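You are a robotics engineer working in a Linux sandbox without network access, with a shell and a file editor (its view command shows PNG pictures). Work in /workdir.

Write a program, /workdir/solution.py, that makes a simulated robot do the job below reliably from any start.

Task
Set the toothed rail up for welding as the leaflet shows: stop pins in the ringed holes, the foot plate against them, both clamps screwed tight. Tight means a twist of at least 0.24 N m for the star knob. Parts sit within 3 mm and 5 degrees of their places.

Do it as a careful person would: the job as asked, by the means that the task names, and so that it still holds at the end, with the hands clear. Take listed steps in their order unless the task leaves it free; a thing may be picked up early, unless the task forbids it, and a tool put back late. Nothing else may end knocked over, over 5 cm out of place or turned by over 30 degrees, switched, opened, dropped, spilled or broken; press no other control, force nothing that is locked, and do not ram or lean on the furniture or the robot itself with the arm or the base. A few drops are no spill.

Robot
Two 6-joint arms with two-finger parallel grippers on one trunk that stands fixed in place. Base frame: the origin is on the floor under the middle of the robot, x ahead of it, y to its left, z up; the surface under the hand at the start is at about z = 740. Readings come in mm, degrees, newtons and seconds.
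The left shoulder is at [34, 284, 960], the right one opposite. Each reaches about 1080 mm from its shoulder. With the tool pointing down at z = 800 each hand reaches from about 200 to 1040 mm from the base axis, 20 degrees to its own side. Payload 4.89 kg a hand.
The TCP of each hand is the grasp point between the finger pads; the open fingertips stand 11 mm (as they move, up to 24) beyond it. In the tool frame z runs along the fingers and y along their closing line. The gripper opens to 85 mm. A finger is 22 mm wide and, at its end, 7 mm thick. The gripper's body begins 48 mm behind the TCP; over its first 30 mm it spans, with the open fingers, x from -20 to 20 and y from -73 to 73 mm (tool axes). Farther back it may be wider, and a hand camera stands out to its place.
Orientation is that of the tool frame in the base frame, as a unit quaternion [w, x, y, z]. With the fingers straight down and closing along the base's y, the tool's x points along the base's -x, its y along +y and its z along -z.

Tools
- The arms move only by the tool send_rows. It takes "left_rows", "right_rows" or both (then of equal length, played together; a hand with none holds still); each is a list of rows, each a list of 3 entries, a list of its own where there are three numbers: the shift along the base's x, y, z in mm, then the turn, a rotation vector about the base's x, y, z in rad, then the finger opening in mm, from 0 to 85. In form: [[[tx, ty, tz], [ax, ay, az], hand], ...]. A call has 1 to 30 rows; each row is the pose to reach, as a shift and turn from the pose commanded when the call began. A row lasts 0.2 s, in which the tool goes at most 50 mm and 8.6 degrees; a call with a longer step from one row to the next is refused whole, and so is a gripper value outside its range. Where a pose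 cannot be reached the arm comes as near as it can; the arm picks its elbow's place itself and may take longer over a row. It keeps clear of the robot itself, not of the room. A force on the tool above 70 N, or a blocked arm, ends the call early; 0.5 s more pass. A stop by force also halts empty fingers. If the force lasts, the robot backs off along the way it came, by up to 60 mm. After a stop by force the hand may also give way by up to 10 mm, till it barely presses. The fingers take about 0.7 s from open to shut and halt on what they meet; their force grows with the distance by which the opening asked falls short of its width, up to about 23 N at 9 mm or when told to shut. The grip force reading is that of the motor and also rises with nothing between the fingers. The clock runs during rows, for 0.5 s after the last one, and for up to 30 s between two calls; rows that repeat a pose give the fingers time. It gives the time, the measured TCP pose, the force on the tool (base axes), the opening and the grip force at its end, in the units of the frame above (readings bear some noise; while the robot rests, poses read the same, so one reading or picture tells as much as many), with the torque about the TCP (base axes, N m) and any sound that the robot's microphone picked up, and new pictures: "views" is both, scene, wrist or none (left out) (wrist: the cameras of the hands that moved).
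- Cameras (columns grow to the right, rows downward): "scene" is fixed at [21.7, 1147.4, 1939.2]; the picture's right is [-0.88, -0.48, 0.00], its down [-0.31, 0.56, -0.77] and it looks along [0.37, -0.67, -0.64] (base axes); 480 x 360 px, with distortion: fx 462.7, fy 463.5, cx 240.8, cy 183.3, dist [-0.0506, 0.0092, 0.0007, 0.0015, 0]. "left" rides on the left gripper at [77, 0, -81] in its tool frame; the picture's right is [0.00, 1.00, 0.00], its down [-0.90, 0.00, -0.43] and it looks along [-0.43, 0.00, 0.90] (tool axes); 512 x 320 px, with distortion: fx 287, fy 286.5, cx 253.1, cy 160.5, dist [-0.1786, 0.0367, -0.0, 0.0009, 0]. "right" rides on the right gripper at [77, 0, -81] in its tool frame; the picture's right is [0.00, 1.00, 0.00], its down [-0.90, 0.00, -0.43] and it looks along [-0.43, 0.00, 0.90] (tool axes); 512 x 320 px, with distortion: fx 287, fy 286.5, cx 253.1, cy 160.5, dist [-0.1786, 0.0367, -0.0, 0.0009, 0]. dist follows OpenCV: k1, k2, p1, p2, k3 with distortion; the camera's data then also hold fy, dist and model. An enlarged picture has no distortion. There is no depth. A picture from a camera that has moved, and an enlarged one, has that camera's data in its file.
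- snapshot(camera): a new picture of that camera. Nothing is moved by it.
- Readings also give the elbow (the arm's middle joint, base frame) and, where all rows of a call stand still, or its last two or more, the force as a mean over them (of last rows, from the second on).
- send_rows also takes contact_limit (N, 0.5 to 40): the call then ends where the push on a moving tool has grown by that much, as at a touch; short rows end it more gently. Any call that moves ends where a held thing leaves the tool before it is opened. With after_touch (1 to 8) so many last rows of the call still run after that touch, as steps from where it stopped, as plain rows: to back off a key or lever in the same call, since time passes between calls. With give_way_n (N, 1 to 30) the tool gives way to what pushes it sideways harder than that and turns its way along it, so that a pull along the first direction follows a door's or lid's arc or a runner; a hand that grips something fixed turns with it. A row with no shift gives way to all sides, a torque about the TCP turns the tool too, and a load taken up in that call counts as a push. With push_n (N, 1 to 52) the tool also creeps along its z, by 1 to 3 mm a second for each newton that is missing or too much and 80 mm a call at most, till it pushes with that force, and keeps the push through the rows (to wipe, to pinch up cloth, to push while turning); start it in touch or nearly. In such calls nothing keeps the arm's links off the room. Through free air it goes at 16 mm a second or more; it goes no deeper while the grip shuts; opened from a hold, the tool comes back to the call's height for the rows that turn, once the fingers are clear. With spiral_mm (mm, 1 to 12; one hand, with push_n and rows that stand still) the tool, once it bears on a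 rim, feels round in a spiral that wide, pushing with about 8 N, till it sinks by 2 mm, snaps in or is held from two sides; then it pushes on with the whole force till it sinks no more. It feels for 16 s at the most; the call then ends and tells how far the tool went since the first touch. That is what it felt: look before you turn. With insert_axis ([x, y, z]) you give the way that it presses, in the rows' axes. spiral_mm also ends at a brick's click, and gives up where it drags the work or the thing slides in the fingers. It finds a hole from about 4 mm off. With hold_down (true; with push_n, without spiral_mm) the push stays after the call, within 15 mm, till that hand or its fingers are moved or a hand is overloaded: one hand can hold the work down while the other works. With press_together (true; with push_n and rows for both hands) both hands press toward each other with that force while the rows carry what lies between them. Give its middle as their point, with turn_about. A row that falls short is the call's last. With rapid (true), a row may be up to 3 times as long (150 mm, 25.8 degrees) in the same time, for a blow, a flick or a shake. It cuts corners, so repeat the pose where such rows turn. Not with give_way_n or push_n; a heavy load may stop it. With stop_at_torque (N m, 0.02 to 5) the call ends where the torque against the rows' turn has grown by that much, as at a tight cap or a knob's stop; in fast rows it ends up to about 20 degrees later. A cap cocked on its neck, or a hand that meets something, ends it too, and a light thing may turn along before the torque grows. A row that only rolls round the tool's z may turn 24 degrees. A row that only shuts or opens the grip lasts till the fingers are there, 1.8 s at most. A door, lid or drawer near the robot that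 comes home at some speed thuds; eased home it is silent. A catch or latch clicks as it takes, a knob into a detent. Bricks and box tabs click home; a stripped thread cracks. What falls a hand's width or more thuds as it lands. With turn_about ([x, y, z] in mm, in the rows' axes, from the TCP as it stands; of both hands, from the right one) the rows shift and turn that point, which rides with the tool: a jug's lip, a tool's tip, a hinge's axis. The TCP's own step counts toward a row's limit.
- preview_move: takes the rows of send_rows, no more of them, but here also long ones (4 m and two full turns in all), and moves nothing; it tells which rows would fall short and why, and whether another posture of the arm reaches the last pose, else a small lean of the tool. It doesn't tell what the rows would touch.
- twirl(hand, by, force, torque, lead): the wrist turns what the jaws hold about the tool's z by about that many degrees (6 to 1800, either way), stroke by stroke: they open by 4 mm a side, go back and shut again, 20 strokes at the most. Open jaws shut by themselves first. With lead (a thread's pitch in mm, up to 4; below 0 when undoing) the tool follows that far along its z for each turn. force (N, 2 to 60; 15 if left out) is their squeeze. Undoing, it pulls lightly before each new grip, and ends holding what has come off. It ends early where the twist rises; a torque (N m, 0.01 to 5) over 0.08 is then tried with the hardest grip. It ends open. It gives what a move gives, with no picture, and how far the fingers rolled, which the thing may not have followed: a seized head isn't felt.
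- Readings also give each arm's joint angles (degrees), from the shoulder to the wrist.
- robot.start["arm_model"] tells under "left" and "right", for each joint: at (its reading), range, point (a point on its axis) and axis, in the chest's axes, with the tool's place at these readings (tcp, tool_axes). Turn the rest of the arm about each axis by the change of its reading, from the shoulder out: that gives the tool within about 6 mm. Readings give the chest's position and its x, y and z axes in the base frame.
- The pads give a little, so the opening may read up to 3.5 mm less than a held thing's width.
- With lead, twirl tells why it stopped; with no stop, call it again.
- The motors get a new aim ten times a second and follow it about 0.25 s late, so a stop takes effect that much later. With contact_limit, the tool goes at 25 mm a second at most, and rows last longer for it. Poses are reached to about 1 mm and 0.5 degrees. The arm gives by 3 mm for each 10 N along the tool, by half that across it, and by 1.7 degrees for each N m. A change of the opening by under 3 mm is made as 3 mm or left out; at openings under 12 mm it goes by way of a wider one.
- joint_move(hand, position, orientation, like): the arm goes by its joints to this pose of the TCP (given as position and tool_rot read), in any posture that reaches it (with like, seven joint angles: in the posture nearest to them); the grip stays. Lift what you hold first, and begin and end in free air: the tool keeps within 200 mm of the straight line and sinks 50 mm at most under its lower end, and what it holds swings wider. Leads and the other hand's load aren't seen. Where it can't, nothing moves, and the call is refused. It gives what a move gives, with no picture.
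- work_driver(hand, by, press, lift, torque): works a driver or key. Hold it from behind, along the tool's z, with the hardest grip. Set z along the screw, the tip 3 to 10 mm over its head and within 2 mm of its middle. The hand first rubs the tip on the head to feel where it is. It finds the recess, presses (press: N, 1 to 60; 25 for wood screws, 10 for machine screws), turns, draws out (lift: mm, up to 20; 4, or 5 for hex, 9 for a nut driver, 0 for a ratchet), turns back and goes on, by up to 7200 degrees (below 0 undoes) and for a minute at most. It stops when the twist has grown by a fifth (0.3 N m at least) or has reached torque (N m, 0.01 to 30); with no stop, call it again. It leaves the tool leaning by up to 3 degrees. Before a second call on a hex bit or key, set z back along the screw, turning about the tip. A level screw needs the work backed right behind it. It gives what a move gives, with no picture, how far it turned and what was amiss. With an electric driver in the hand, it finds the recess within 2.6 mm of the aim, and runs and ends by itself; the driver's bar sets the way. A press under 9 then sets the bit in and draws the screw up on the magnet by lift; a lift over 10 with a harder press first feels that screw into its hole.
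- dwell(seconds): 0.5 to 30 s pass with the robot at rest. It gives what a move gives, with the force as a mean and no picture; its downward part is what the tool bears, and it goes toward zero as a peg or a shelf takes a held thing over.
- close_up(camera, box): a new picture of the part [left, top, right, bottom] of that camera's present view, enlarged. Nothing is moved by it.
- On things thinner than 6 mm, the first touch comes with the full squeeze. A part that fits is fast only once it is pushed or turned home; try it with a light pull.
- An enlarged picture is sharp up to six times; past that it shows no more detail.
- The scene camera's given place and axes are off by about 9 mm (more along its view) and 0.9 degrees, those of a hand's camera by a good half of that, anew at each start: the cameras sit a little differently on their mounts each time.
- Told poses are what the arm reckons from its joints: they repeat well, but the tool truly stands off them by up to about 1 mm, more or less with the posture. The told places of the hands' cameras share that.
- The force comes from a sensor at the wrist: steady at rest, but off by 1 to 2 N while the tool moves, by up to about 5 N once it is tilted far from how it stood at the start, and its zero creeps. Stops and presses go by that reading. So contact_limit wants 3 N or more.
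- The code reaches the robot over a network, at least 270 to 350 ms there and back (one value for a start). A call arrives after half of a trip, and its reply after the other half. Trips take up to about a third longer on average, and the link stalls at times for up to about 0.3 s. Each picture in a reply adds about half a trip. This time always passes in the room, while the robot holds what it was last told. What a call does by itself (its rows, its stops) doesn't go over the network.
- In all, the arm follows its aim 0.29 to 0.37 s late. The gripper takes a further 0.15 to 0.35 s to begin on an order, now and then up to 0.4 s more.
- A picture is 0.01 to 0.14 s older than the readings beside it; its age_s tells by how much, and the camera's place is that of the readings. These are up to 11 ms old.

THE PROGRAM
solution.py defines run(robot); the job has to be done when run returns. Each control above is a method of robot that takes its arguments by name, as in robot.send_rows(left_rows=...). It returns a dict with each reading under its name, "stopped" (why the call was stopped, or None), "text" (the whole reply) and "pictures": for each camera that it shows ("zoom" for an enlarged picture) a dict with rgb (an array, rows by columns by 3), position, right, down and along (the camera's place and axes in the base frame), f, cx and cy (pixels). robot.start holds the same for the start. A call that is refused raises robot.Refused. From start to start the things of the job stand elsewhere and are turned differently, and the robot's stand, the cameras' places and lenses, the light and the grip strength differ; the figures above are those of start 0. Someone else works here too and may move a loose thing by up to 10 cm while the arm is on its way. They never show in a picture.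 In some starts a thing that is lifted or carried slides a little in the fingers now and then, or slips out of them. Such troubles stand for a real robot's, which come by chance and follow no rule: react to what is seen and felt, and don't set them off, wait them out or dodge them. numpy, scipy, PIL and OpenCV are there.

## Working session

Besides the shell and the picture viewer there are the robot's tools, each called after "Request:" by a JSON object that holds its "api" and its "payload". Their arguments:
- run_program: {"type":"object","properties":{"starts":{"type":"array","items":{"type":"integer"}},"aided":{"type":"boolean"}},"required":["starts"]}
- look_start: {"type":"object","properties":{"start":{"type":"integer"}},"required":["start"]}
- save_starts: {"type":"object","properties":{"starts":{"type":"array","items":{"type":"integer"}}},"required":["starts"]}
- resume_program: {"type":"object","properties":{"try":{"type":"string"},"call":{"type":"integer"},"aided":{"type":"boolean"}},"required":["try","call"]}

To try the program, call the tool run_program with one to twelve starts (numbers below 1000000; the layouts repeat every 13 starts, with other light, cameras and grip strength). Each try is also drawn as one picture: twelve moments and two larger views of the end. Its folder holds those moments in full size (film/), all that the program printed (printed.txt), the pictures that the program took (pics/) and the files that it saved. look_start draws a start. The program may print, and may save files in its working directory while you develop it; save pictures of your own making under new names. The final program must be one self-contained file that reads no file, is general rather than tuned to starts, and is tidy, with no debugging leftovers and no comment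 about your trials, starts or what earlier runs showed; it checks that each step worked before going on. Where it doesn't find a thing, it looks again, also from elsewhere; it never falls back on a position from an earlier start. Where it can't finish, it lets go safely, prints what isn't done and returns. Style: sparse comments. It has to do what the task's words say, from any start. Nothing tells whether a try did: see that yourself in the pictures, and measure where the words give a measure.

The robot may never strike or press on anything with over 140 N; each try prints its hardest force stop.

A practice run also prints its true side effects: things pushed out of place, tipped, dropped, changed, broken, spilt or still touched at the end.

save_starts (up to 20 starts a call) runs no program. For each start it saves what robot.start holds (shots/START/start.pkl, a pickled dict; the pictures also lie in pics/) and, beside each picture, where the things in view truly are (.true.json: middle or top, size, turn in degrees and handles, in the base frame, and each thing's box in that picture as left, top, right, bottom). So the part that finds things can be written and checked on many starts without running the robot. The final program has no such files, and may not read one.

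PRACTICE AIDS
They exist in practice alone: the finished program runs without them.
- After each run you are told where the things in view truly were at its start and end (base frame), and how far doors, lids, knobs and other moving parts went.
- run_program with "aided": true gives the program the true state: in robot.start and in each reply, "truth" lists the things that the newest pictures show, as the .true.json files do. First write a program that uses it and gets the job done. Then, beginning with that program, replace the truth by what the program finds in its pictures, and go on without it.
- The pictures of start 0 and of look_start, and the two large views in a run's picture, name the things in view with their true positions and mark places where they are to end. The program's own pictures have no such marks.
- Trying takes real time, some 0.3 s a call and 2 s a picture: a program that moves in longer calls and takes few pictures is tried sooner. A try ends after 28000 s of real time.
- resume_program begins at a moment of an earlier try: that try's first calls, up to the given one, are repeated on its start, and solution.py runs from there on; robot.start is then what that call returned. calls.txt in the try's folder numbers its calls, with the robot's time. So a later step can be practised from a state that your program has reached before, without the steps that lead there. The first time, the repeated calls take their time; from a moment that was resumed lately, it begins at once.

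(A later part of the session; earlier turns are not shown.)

View /tmp/a.png

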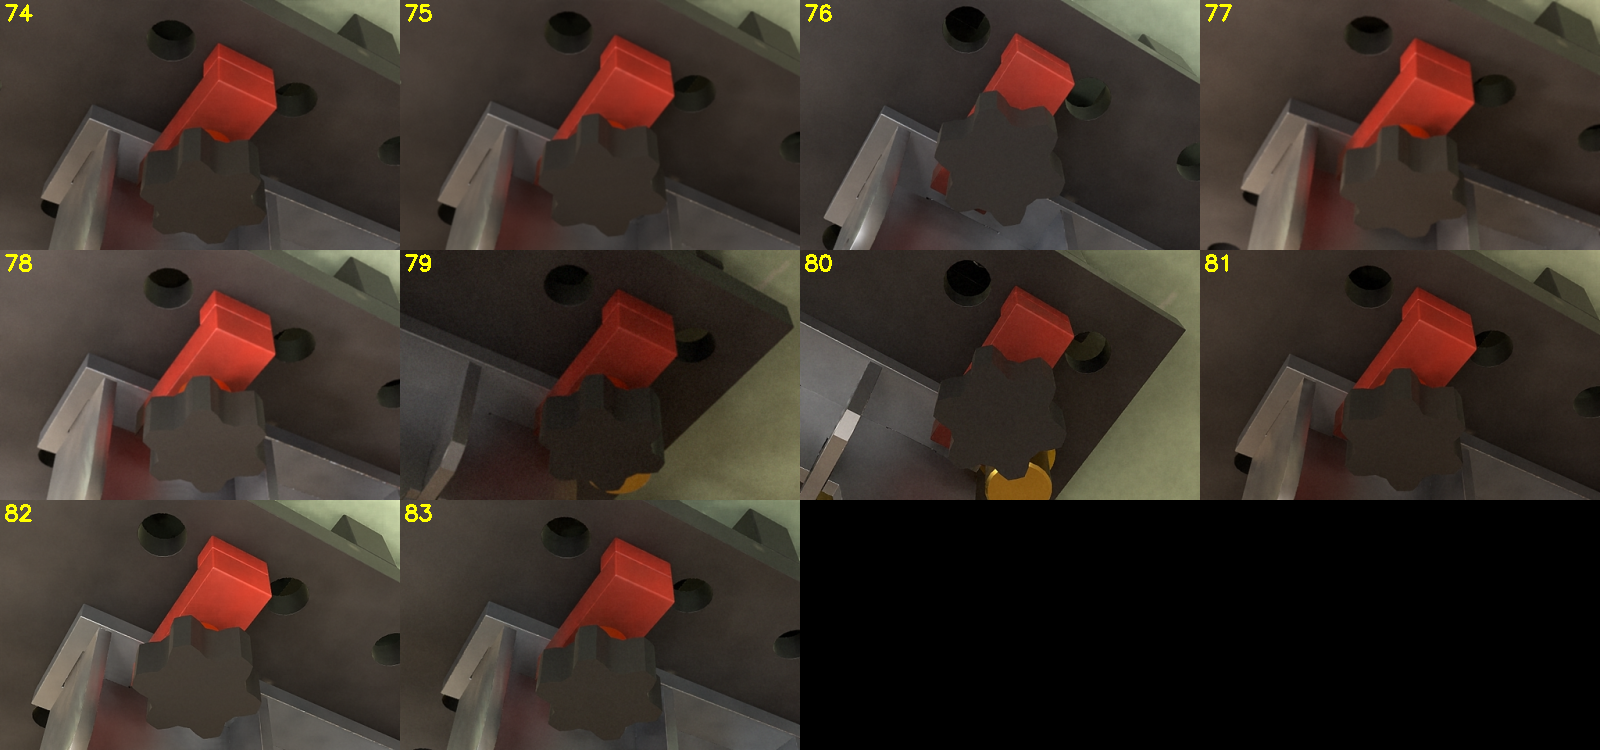

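Request:
{"api": "run_program", "payload": {"starts": [84,85,86,1087,2088,3089,4090,5091,6092,7093]}}

```text
start 84: the program ran to its end; ended at 1365 s after 748 calls; force stops 0; side effects: none; picture: runs/031_start84/film.png
truly, at the start (base frame, mm): stop pin middle [668.0, -197.0, 759.0], turned 102.0 degrees; stop pin middle [742.0, -231.0, 759.0], turned -15.0 degrees; stop pin middle [754.0, -359.0, 759.0], turned 75.0 degrees; slotted foot plate middle [504.0, 185.0, 756.0], turned -126.0 degrees; toothed plate middle [695.0, 246.0, 776.0], turned -89.0 degrees; notched rib middle [630.0, 326.0, 767.0], turned -89.0 degrees; notched rib middle [631.0, 244.0, 767.0], turned -89.0 degrees; round-topped end plate middle [631.0, 162.0, 781.0], turned -89.0 degrees; strap clamp middle [425.0, -288.0, 747.0], turned 30.0 degrees; strap clamp middle [573.0, -332.0, 750.0], turned -56.0 degrees; star knob middle [547.0, -405.0, 752.0], turned 140.0 degrees; star knob middle [617.0, -429.0, 752.0], turned -158.0 degrees; plate rest middle [506.0, 187.0, 746.0], turned -126.0 degrees; plate holder middle [663.0, 245.0, 751.0], turned -89.0 degrees; batten middle [574.0, -295.0, 744.0], turned -56.0 degrees; pin block middle [688.0, -320.0, 751.0], turned -90.0 degrees
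truly, at the end (base frame, mm): stop pin middle [568.0, 95.0, 782.0], turned -165.0 degrees; stop pin middle [618.0, 45.0, 782.0], turned -16.0 degrees; stop pin middle [618.0, -55.0, 782.0], turned 75.0 degrees; slotted foot plate middle [581.0, -16.0, 781.0], turned -90.0 degrees; toothed plate middle [581.0, -10.0, 808.0], turned -90.0 degrees; notched rib middle [581.0, -40.0, 806.0], turned -180.0 degrees; notched rib middle [581.0, 31.0, 806.0], turned -180.0 degrees; round-topped end plate middle [581.0, -106.0, 813.0], turned -180.0 degrees; strap clamp middle [539.0, 70.0, 787.0], turned -90.0 degrees; strap clamp middle [539.0, -80.0, 787.0], turned -90.0 degrees; star knob middle [538.0, 70.0, 809.0], turned 132.0 degrees; star knob middle [538.0, -80.0, 809.0], turned -177.0 degrees; batten middle [574.0, -295.0, 744.0], turned -56.0 degrees; pin block middle [688.0, -320.0, 751.0], turned -90.0 degrees; plate rest middle [506.0, 187.0, 746.0], turned -126.0 degrees; plate holder middle [663.0, 245.0, 751.0], turned -90.0 degrees

start 85: the program ran to its end; ended at 1453 s after 801 calls; force stops 0; side effects: none; picture: runs/031_start85/film.png
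truly, at the start (base frame, mm): stop pin middle [619.0, -308.0, 759.0], turned -153.0 degrees; stop pin middle [609.0, -469.0, 759.0], turned -54.0 degrees; stop pin middle [578.0, -535.0, 759.0], turned -41.0 degrees; slotted foot plate middle [510.0, 206.0, 756.0], turned -83.0 degrees; toothed plate middle [679.0, 176.0, 776.0], turned -94.0 degrees; notched rib middle [620.0, 261.0, 767.0], turned -94.0 degrees; notched rib middle [615.0, 179.0, 767.0], turned -94.0 degrees; round-topped end plate middle [610.0, 97.0, 781.0], turned -94.0 degrees; strap clamp middle [440.0, -218.0, 747.0], turned -175.0 degrees; strap clamp middle [554.0, -404.0, 750.0], turned -82.0 degrees; star knob middle [823.0, -366.0, 752.0], turned -143.0 degrees; star knob middle [447.0, -28.0, 752.0], turned 30.0 degrees; pin block middle [688.0, -370.0, 751.0], turned -90.0 degrees; plate rest middle [509.0, 208.0, 746.0], turned -83.0 degrees; batten middle [571.0, -372.0, 744.0], turned -82.0 degrees; plate holder middle [647.0, 177.0, 751.0], turned -94.0 degrees
truly, at the end (base frame, mm): stop pin middle [568.0, 45.0, 782.0], turned -146.0 degrees; stop pin middle [618.0, -5.0, 782.0], turned -53.0 degrees; stop pin middle [618.0, -105.0, 782.0], turned -40.0 degrees; slotted foot plate middle [581.0, -66.0, 781.0], turned -90.0 degrees; toothed plate middle [581.0, -60.0, 808.0], turned -90.0 degrees; notched rib middle [581.0, -89.0, 806.0], turned -179.0 degrees; notched rib middle [581.0, -19.0, 806.0], turned -179.0 degrees; round-topped end plate middle [582.0, -156.0, 813.0], turned -180.0 degrees; strap clamp middle [538.0, 20.0, 787.0], turned -90.0 degrees; strap clamp middle [539.0, -130.0, 787.0], turned -90.0 degrees; star knob middle [538.0, -130.0, 809.0],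 turned -168.0 degrees; star knob middle [538.0, 20.0, 809.0], turned 9.0 degrees; batten middle [571.0, -372.0, 744.0], turned -82.0 degrees; pin block middle [688.0, -370.0, 751.0], turned -90.0 degrees; plate rest middle [509.0, 208.0, 746.0], turned -83.0 degrees; plate holder middle [647.0, 177.0, 751.0], turned -94.0 degrees
foot plate: it slipped out of the fingers; trying again.

start 86: the program ran to its end; ended at 1532 s after 820 calls; force stops 0; side effects: none; picture: runs/031_start86/film.png
truly, at the start (base frame, mm): stop pin middle [837.0, -164.0, 759.0], turned 116.0 degrees; stop pin middle [905.0, -302.0, 759.0], turned -72.0 degrees; stop pin middle [960.0, -373.0, 759.0], turned 72.0 degrees; slotted foot plate middle [631.0, 294.0, 756.0], turned -90.0 degrees; toothed plate middle [818.0, 345.0, 776.0], turned -82.0 degrees; notched rib middle [743.0, 415.0, 767.0], turned -82.0 degrees; notched rib middle [755.0, 334.0, 767.0], turned -82.0 degrees; round-topped end plate middle [767.0, 253.0, 781.0], turned -82.0 degrees; strap clamp middle [616.0, -226.0, 750.0], turned -69.0 degrees; strap clamp middle [637.0, -282.0, 750.0], turned -69.0 degrees; star knob middle [819.0, -99.0, 752.0], turned 25.0 degrees; star knob middle [662.0, -426.0, 752.0], turned 174.0 degrees; batten middle [646.0, -247.0, 744.0], turned -69.0 degrees; pin block middle [788.0, -270.0, 751.0], turned -90.0 degrees; plate rest middle [631.0, 297.0, 746.0], turned -90.0 degrees; plate holder middle [787.0, 339.0, 751.0], turned -82.0 degrees
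truly, at the end (base frame, mm): stop pin middle [668.0, 146.0, 782.0], turned 124.0 degrees; stop pin middle [718.0, 95.0, 782.0], turned -75.0 degrees; stop pin middle [718.0, -5.0, 782.0], turned 73.0 degrees; slotted foot plate middle [681.0, 34.0, 781.0], turned -90.0 degrees; toothed plate middle [681.0, 40.0, 808.0], turned -90.0 degrees; notched rib middle [680.0, 11.0, 806.0], turned 0.0 degrees; notched rib middle [681.0, 81.0, 806.0], turned 0.0 degrees; round-topped end plate middle [680.0, -56.0, 813.0], turned 0.0 degrees; strap clamp middle [639.0, 120.0, 787.0], turned -90.0 degrees; strap clamp middle [639.0, -30.0, 787.0], turned -90.0 degrees; star knob middle [638.0, 120.0, 809.0], turned 13.0 degrees; star knob middle [638.0, -30.0, 809.0], turned 130.0 degrees; plate rest middle [631.0, 297.0, 746.0], turned -90.0 degrees; batten middle [646.0, -247.0, 744.0], turned -69.0 degrees
stop pin 2: it has been moved; trying again.
rib 2: it has been moved; trying again.

start 1087: the program ran to its end; ended at 1404 s after 782 calls; force stops 0; side effects: none; picture: runs/031_start1087/film.png
truly, at the start (base frame, mm): stop pin middle [837.0, -164.0, 759.0], turned 116.0 degrees; stop pin middle [905.0, -302.0, 759.0], turned -72.0 degrees; stop pin middle [960.0, -374.0, 759.0], turned 72.0 degrees; slotted foot plate middle [631.0, 294.0, 756.0], turned -90.0 degrees; toothed plate middle [818.0, 345.0, 776.0], turned -82.0 degrees; notched rib middle [743.0, 415.0, 767.0], turned -82.0 degrees; notched rib middle [755.0, 334.0, 767.0], turned -82.0 degrees; round-topped end plate middle [767.0, 253.0, 781.0], turned -82.0 degrees; strap clamp middle [615.0, -226.0, 750.0], turned -69.0 degrees; strap clamp middle [637.0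, -282.0, 750.0], turned -69.0 degrees; star knob middle [819.0, -99.0, 752.0], turned 25.0 degrees; star knob middle [662.0, -427.0, 752.0], turned 174.0 degrees; batten middle [646.0, -247.0, 744.0], turned -69.0 degrees; pin block middle [788.0, -270.0, 751.0], turned -90.0 degrees; plate rest middle [631.0, 297.0, 746.0], turned -90.0 degrees
truly, at the end (base frame, mm): stop pin middle [668.0, 145.0, 782.0], turned 117.0 degrees; stop pin middle [718.0, 95.0, 782.0], turned -72.0 degrees; stop pin middle [718.0, -5.0, 782.0], turned 72.0 degrees; slotted foot plate middle [681.0, 33.0, 781.0], turned -90.0 degrees; toothed plate middle [682.0, 40.0, 808.0], turned -90.0 degrees; notched rib middle [682.0, 11.0, 806.0], turned 0.0 degrees; notched rib middle [682.0, 81.0, 806.0], turned 0.0 degrees; round-topped end plate middle [681.0, -56.0, 813.0], turned -180.0 degrees; strap clamp middle [639.0, 120.0, 787.0], turned -90.0 degrees; strap clamp middle [639.0, -30.0, 787.0], turned -90.0 degrees; star knob middle [638.0, 120.0, 809.0], turned 10.0 degrees; star knob middle [638.0, -30.0, 809.0], turned 123.0 degrees; plate rest middle [631.0, 297.0, 746.0], turned -90.0 degrees; batten middle [646.0, -247.0, 744.0], turned -69.0 degrees
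clamp 2: the fingers did not get hold of it; trying again.

start 2088: the program ran to its end; ended at 1438 s after 759 calls; force stops 0; side effects: none; picture: runs/031_start2088/film.png
truly, at the start (base frame, mm): stop pin middle [837.0, -164.0, 759.0], turned 116.0 degrees; stop pin middle [905.0, -302.0, 759.0], turned -72.0 degrees; stop pin middle [960.0, -374.0, 759.0], turned 72.0 degrees; slotted foot plate middle [631.0, 294.0, 756.0], turned -90.0 degrees; toothed plate middle [818.0, 345.0, 776.0], turned -82.0 degrees; notched rib middle [743.0, 415.0, 767.0], turned -82.0 degrees; notched rib middle [755.0, 334.0, 767.0], turned -82.0 degrees; round-topped end plate middle [767.0, 253.0, 781.0], turned -82.0 degrees; strap clamp middle [615.0, -226.0, 750.0], turned -69.0 degrees; strap clamp middle [637.0, -282.0, 750.0], turned -69.0 degrees; star knob middle [819.0, -99.0, 752.0], turned 25.0 degrees; star knob middle [662.0, -427.0, 752.0], turned 174.0 degrees; plate rest middle [631.0, 297.0, 746.0], turned -90.0 degrees; plate holder middle [787.0, 338.0, 751.0], turned -82.0 degrees; batten middle [646.0, -247.0, 744.0], turned -69.0 degrees; pin block middle [788.0, -270.0, 751.0], turned -90.0 degrees
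truly, at the end (base frame, mm): stop pin middle [668.0, 145.0, 782.0], turned 120.0 degrees; stop pin middle [718.0, 95.0, 782.0], turned -72.0 degrees; stop pin middle [718.0, -5.0, 782.0], turned 73.0 degrees; slotted foot plate middle [681.0, 33.0, 781.0], turned -90.0 degrees; toothed plate middle [681.0, 40.0, 808.0], turned -90.0 degrees; notched rib middle [681.0, 11.0, 806.0], turned -180.0 degrees; notched rib middle [681.0, 81.0, 806.0], turned -180.0 degrees; round-topped end plate middle [682.0, -57.0, 813.0], turned -179.0 degrees; strap clamp middle [639.0, 120.0, 787.0], turned -90.0 degrees; strap clamp middle [638.0, -30.0, 787.0], turned -90.0 degrees; star knob middle [638.0, 120.0, 809.0], turned 10.0 degrees; star knob middle [638.0, -30.0, 809.0], turned 129.0 degrees; plate rest middle [631.0, 297.0, 746.0], turned -90.0 degrees; batten middle [646.0, -247.0, 744.0], turned -69.0 degrees

start 3089: the program ran to its end; ended at 1468 s after 829 calls; force stops 0; side effects: none; picture: runs/031_start3089/film.png
truly, at the start (base frame, mm): stop pin middle [837.0, -164.0, 759.0], turned 116.0 degrees; stop pin middle [905.0, -302.0, 759.0], turned -72.0 degrees; stop pin middle [960.0, -374.0, 759.0], turned 72.0 degrees; slotted foot plate middle [631.0, 294.0, 756.0], turned -90.0 degrees; toothed plate middle [818.0, 345.0, 776.0], turned -82.0 degrees; notched rib middle [743.0, 415.0, 767.0], turned -82.0 degrees; notched rib middle [755.0, 334.0, 767.0], turned -82.0 degrees; round-topped end plate middle [767.0, 253.0, 781.0], turned -82.0 degrees; strap clamp middle [615.0, -226.0, 750.0], turned -69.0 degrees; strap clamp middle [637.0, -282.0, 750.0], turned -69.0 degrees; star knob middle [819.0, -99.0, 752.0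], turned 25.0 degrees; star knob middle [662.0, -427.0, 752.0], turned 174.0 degrees; plate rest middle [631.0, 297.0, 746.0], turned -90.0 degrees; batten middle [646.0, -247.0, 744.0], turned -69.0 degrees; plate holder middle [787.0, 338.0, 751.0], turned -82.0 degrees; pin block middle [788.0, -270.0, 751.0], turned -90.0 degrees
truly, at the end (base frame, mm): stop pin middle [668.0, 145.0, 782.0], turned 124.0 degrees; stop pin middle [718.0, 95.0, 782.0], turned 163.0 degrees; stop pin middle [718.0, -5.0, 782.0], turned 73.0 degrees; slotted foot plate middle [681.0, 34.0, 781.0], turned -90.0 degrees; toothed plate middle [681.0, 40.0, 808.0], turned -90.0 degrees; notched rib middle [681.0, 11.0, 806.0], turned -180.0 degrees; notched rib middle [680.0, 81.0, 806.0], turned -180.0 degrees; round-topped end plate middle [682.0, -56.0, 813.0], turned -179.0 degrees; strap clamp middle [638.0, 119.0, 787.0], turned -90.0 degrees; strap clamp middle [638.0, -31.0, 787.0], turned -90.0 degrees; star knob middle [638.0, 120.0, 809.0], turned 8.0 degrees; star knob middle [638.0, -30.0, 809.0], turned 125.0 degrees; plate rest middle [631.0, 297.0, 746.0], turned -90.0 degrees; batten middle [646.0, -247.0, 744.0], turned -69.0 degrees
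stop pin 2: it slipped out of the fingers; trying again.

start 4090: the program ran to its end; ended at 1426 s after 742 calls; force stops 0; side effects: none; picture: runs/031_start4090/film.png
truly, at the start (base frame, mm): stop pin middle [837.0, -164.0, 759.0], turned 116.0 degrees; stop pin middle [905.0, -302.0, 759.0], turned -72.0 degrees; stop pin middle [960.0, -374.0, 759.0], turned 72.0 degrees; slotted foot plate middle [631.0, 294.0, 756.0], turned -90.0 degrees; toothed plate middle [818.0, 345.0, 776.0], turned -82.0 degrees; notched rib middle [743.0, 415.0, 767.0], turned -82.0 degrees; notched rib middle [755.0, 334.0, 767.0], turned -82.0 degrees; round-topped end plate middle [767.0, 253.0, 781.0], turned -82.0 degrees; strap clamp middle [615.0, -226.0, 750.0], turned -69.0 degrees; strap clamp middle [637.0, -282.0, 750.0], turned -69.0 degrees; star knob middle [819.0, -99.0, 752.0], turned 25.0 degrees; star knob middle [662.0, -427.0, 752.0], turned 174.0 degrees; batten middle [646.0, -247.0, 744.0], turned -69.0 degrees; plate holder middle [787.0, 338.0, 751.0], turned -82.0 degrees; plate rest middle [631.0, 297.0, 746.0], turned -90.0 degrees; pin block middle [788.0, -270.0, 751.0], turned -90.0 degrees
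truly, at the end (base frame, mm): stop pin middle [668.0, 145.0, 782.0], turned 124.0 degrees; stop pin middle [718.0, 95.0, 782.0], turned -72.0 degrees; stop pin middle [718.0, -5.0, 782.0], turned 73.0 degrees; slotted foot plate middle [681.0, 34.0, 781.0], turned -90.0 degrees; toothed plate middle [682.0, 40.0, 808.0], turned -90.0 degrees; notched rib middle [682.0, 11.0, 806.0], turned 0.0 degrees; notched rib middle [682.0, 81.0, 806.0], turned 0.0 degrees; round-topped end plate middle [681.0, -56.0, 813.0], turned 0.0 degrees; strap clamp middle [639.0, 120.0, 787.0], turned -90.0 degrees; strap clamp middle [639.0, -30.0, 787.0], turned -90.0 degrees; star knob middle [638.0, 120.0, 809.0], turned 10.0 degrees; star knob middle [638.0, -30.0, 809.0], turned 128.0 degrees; plate rest middle [631.0, 297.0, 746.0], turned -90.0 degrees; batten middle [646.0, -247.0, 744.0], turned -69.0 degrees

start 5091: the program ran to its end; ended at 1406 s after 762 calls; force stops 0; side effects: none; picture: runs/031_start5091/film.png
truly, at the start (base frame, mm): stop pin middle [837.0, -164.0, 759.0], turned 116.0 degrees; stop pin middle [905.0, -302.0, 759.0], turned -72.0 degrees; stop pin middle [960.0, -374.0, 759.0], turned 72.0 degrees; slotted foot plate middle [631.0, 294.0, 756.0], turned -90.0 degrees; toothed plate middle [818.0, 345.0, 776.0], turned -82.0 degrees; notched rib middle [743.0, 415.0, 767.0], turned -82.0 degrees; notched rib middle [755.0, 334.0, 767.0], turned -82.0 degrees; round-topped end plate middle [767.0, 253.0, 781.0], turned -82.0 degrees; strap clamp middle [615.0, -226.0, 750.0], turned -69.0 degrees; strap clamp middle [637.0, -282.0, 750.0], turned -69.0 degrees; star knob middle [819.0, -99.0, 752.0], turned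 25.0 degrees; star knob middle [662.0, -427.0, 752.0], turned 174.0 degrees; plate rest middle [631.0, 297.0, 746.0], turned -90.0 degrees; plate holder middle [787.0, 338.0, 751.0], turned -82.0 degrees; batten middle [646.0, -247.0, 744.0], turned -69.0 degrees; leaflet middle [1008.0, 81.0, 873.0], turned -98.0 degrees
truly, at the end (base frame, mm): stop pin middle [668.0, 145.0, 782.0], turned 118.0 degrees; stop pin middle [718.0, 95.0, 782.0], turned -73.0 degrees; stop pin middle [718.0, -5.0, 782.0], turned 72.0 degrees; slotted foot plate middle [681.0, 33.0, 781.0], turned -90.0 degrees; toothed plate middle [681.0, 40.0, 808.0], turned -90.0 degrees; notched rib middle [682.0, 11.0, 806.0], turned 180.0 degrees; notched rib middle [682.0, 81.0, 806.0], turned 180.0 degrees; round-topped end plate middle [682.0, -56.0, 813.0], turned -180.0 degrees; strap clamp middle [639.0, 120.0, 787.0], turned -90.0 degrees; strap clamp middle [639.0, -30.0, 787.0], turned -90.0 degrees; star knob middle [638.0, 120.0, 809.0], turned 10.0 degrees; star knob middle [638.0, -30.0, 809.0], turned 133.0 degrees; plate rest middle [631.0, 297.0, 746.0], turned -90.0 degrees; batten middle [646.0, -247.0, 744.0], turned -69.0 degrees

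start 6092: the program ran to its end; ended at 1366 s after 744 calls; force stops 0; side effects: none; picture: runs/031_start6092/film.png
truly, at the start (base frame, mm): stop pin middle [837.0, -164.0, 759.0], turned 116.0 degrees; stop pin middle [905.0, -302.0, 759.0], turned -72.0 degrees; stop pin middle [960.0, -374.0, 759.0], turned 72.0 degrees; slotted foot plate middle [631.0, 294.0, 756.0], turned -90.0 degrees; toothed plate middle [818.0, 345.0, 776.0], turned -82.0 degrees; notched rib middle [743.0, 415.0, 767.0], turned -82.0 degrees; notched rib middle [755.0, 334.0, 767.0], turned -82.0 degrees; round-topped end plate middle [767.0, 253.0, 781.0], turned -82.0 degrees; strap clamp middle [615.0, -226.0, 750.0], turned -69.0 degrees; strap clamp middle [637.0, -282.0, 750.0], turned -69.0 degrees; star knob middle [819.0, -99.0, 752.0], turned 25.0 degrees; star knob middle [662.0, -427.0, 752.0], turned 174.0 degrees; plate rest middle [631.0, 297.0, 746.0], turned -90.0 degrees; batten middle [646.0, -247.0, 744.0], turned -69.0 degrees; plate holder middle [787.0, 338.0, 751.0], turned -82.0 degrees; pin block middle [788.0, -270.0, 751.0], turned -90.0 degrees
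truly, at the end (base frame, mm): stop pin middle [668.0, 145.0, 782.0], turned 122.0 degrees; stop pin middle [718.0, 95.0, 782.0], turned -71.0 degrees; stop pin middle [718.0, -5.0, 782.0], turned 74.0 degrees; slotted foot plate middle [681.0, 33.0, 781.0], turned -90.0 degrees; toothed plate middle [681.0, 40.0, 808.0], turned -90.0 degrees; notched rib middle [681.0, 10.0, 806.0], turned -180.0 degrees; notched rib middle [681.0, 81.0, 806.0], turned -180.0 degrees; round-topped end plate middle [682.0, -56.0, 813.0], turned 180.0 degrees; strap clamp middle [639.0, 120.0, 787.0], turned -90.0 degrees; strap clamp middle [639.0, -31.0, 787.0], turned -90.0 degrees; star knob middle [638.0, 120.0, 809.0], turned 8.0 degrees; star knob middle [638.0, -30.0, 809.0], turned 128.0 degrees; plate rest middle [631.0, 297.0, 746.0], turned -90.0 degrees; batten middle [646.0, -247.0, 744.0], turned -69.0 degrees

start 7093: the program ran to its end; ended at 1393 s after 785 calls; force stops 0; side effects: none; picture: runs/031_start7093/film.png
truly, at the start (base frame, mm): stop pin middle [837.0, -164.0, 759.0], turned 116.0 degrees; stop pin middle [905.0, -302.0, 759.0], turned -72.0 degrees; stop pin middle [960.0, -374.0, 759.0], turned 72.0 degrees; slotted foot plate middle [631.0, 294.0, 756.0], turned -90.0 degrees; toothed plate middle [818.0, 345.0, 776.0], turned -82.0 degrees; notched rib middle [743.0, 415.0, 767.0], turned -82.0 degrees; notched rib middle [755.0, 334.0, 767.0], turned -82.0 degrees; round-topped end plate middle [767.0, 253.0, 781.0], turned -82.0 degrees; strap clamp middle [615.0, -226.0, 750.0], turned -69.0 degrees; strap clamp middle [637.0, -282.0, 750.0], turned -69.0 degrees; star knob middle [819.0, -99.0, 752.0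], turned 25.0 degrees; star knob middle [662.0, -427.0, 752.0], turned 174.0 degrees; batten middle [646.0, -247.0, 744.0], turned -69.0 degrees; pin block middle [788.0, -270.0, 751.0], turned -90.0 degrees; plate rest middle [631.0, 297.0, 746.0], turned -90.0 degrees; plate holder middle [787.0, 338.0, 751.0], turned -82.0 degrees
truly, at the end (base frame, mm): stop pin middle [668.0, 145.0, 782.0], turned 121.0 degrees; stop pin middle [718.0, 95.0, 782.0], turned -71.0 degrees; stop pin middle [718.0, -5.0, 782.0], turned 74.0 degrees; slotted foot plate middle [681.0, 34.0, 781.0], turned -90.0 degrees; toothed plate middle [681.0, 40.0, 808.0], turned -90.0 degrees; notched rib middle [682.0, 10.0, 806.0], turned -180.0 degrees; notched rib middle [681.0, 80.0, 806.0], turned -180.0 degrees; round-topped end plate middle [682.0, -56.0, 813.0], turned -180.0 degrees; strap clamp middle [639.0, 120.0, 787.0], turned -90.0 degrees; strap clamp middle [639.0, -30.0, 787.0], turned -90.0 degrees; star knob middle [638.0, 120.0, 809.0], turned 11.0 degrees; star knob middle [638.0, -30.0, 809.0], turned 125.0 degrees; plate rest middle [631.0, 297.0, 746.0], turned -90.0 degrees; batten middle [646.0, -247.0, 744.0], turned -69.0 degrees
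```

```bash
cd /workdir/runs; cat > /workdir/dev/ends.py <<'E'
import glob,cv2,numpy as np,sys
ims=[]
for d in sorted(glob.glob(f'/workdir/runs/{sys.argv[1]}_start*'),key=lambda d:int(d.split('start')[-1])):
    f=sorted(glob.glob(d+'/pics/*.png'),key=lambda p:int(p.split('/')[-1].split('_')[0]))
    im=cv2.resize(cv2.imread(f[int(sys.argv[2])]),(400,250),interpolation=cv2.INTER_AREA)
    cv2.putText(im,d.split('start')[-1],(4,20),0,0.7,(0,255,255),2); ims.append(im)
ims+= [np.zeros_like(ims[0])]*(-len(ims)%4)
cv2.imwrite(sys.argv[3],np.vstack([np.hstack(ims[k:k+4]) for k in range(0,len(ims),4)]))
E
python3 /workdir/dev/ends.py 030 -9 /tmp/a.png
```

```text
(no output)
```

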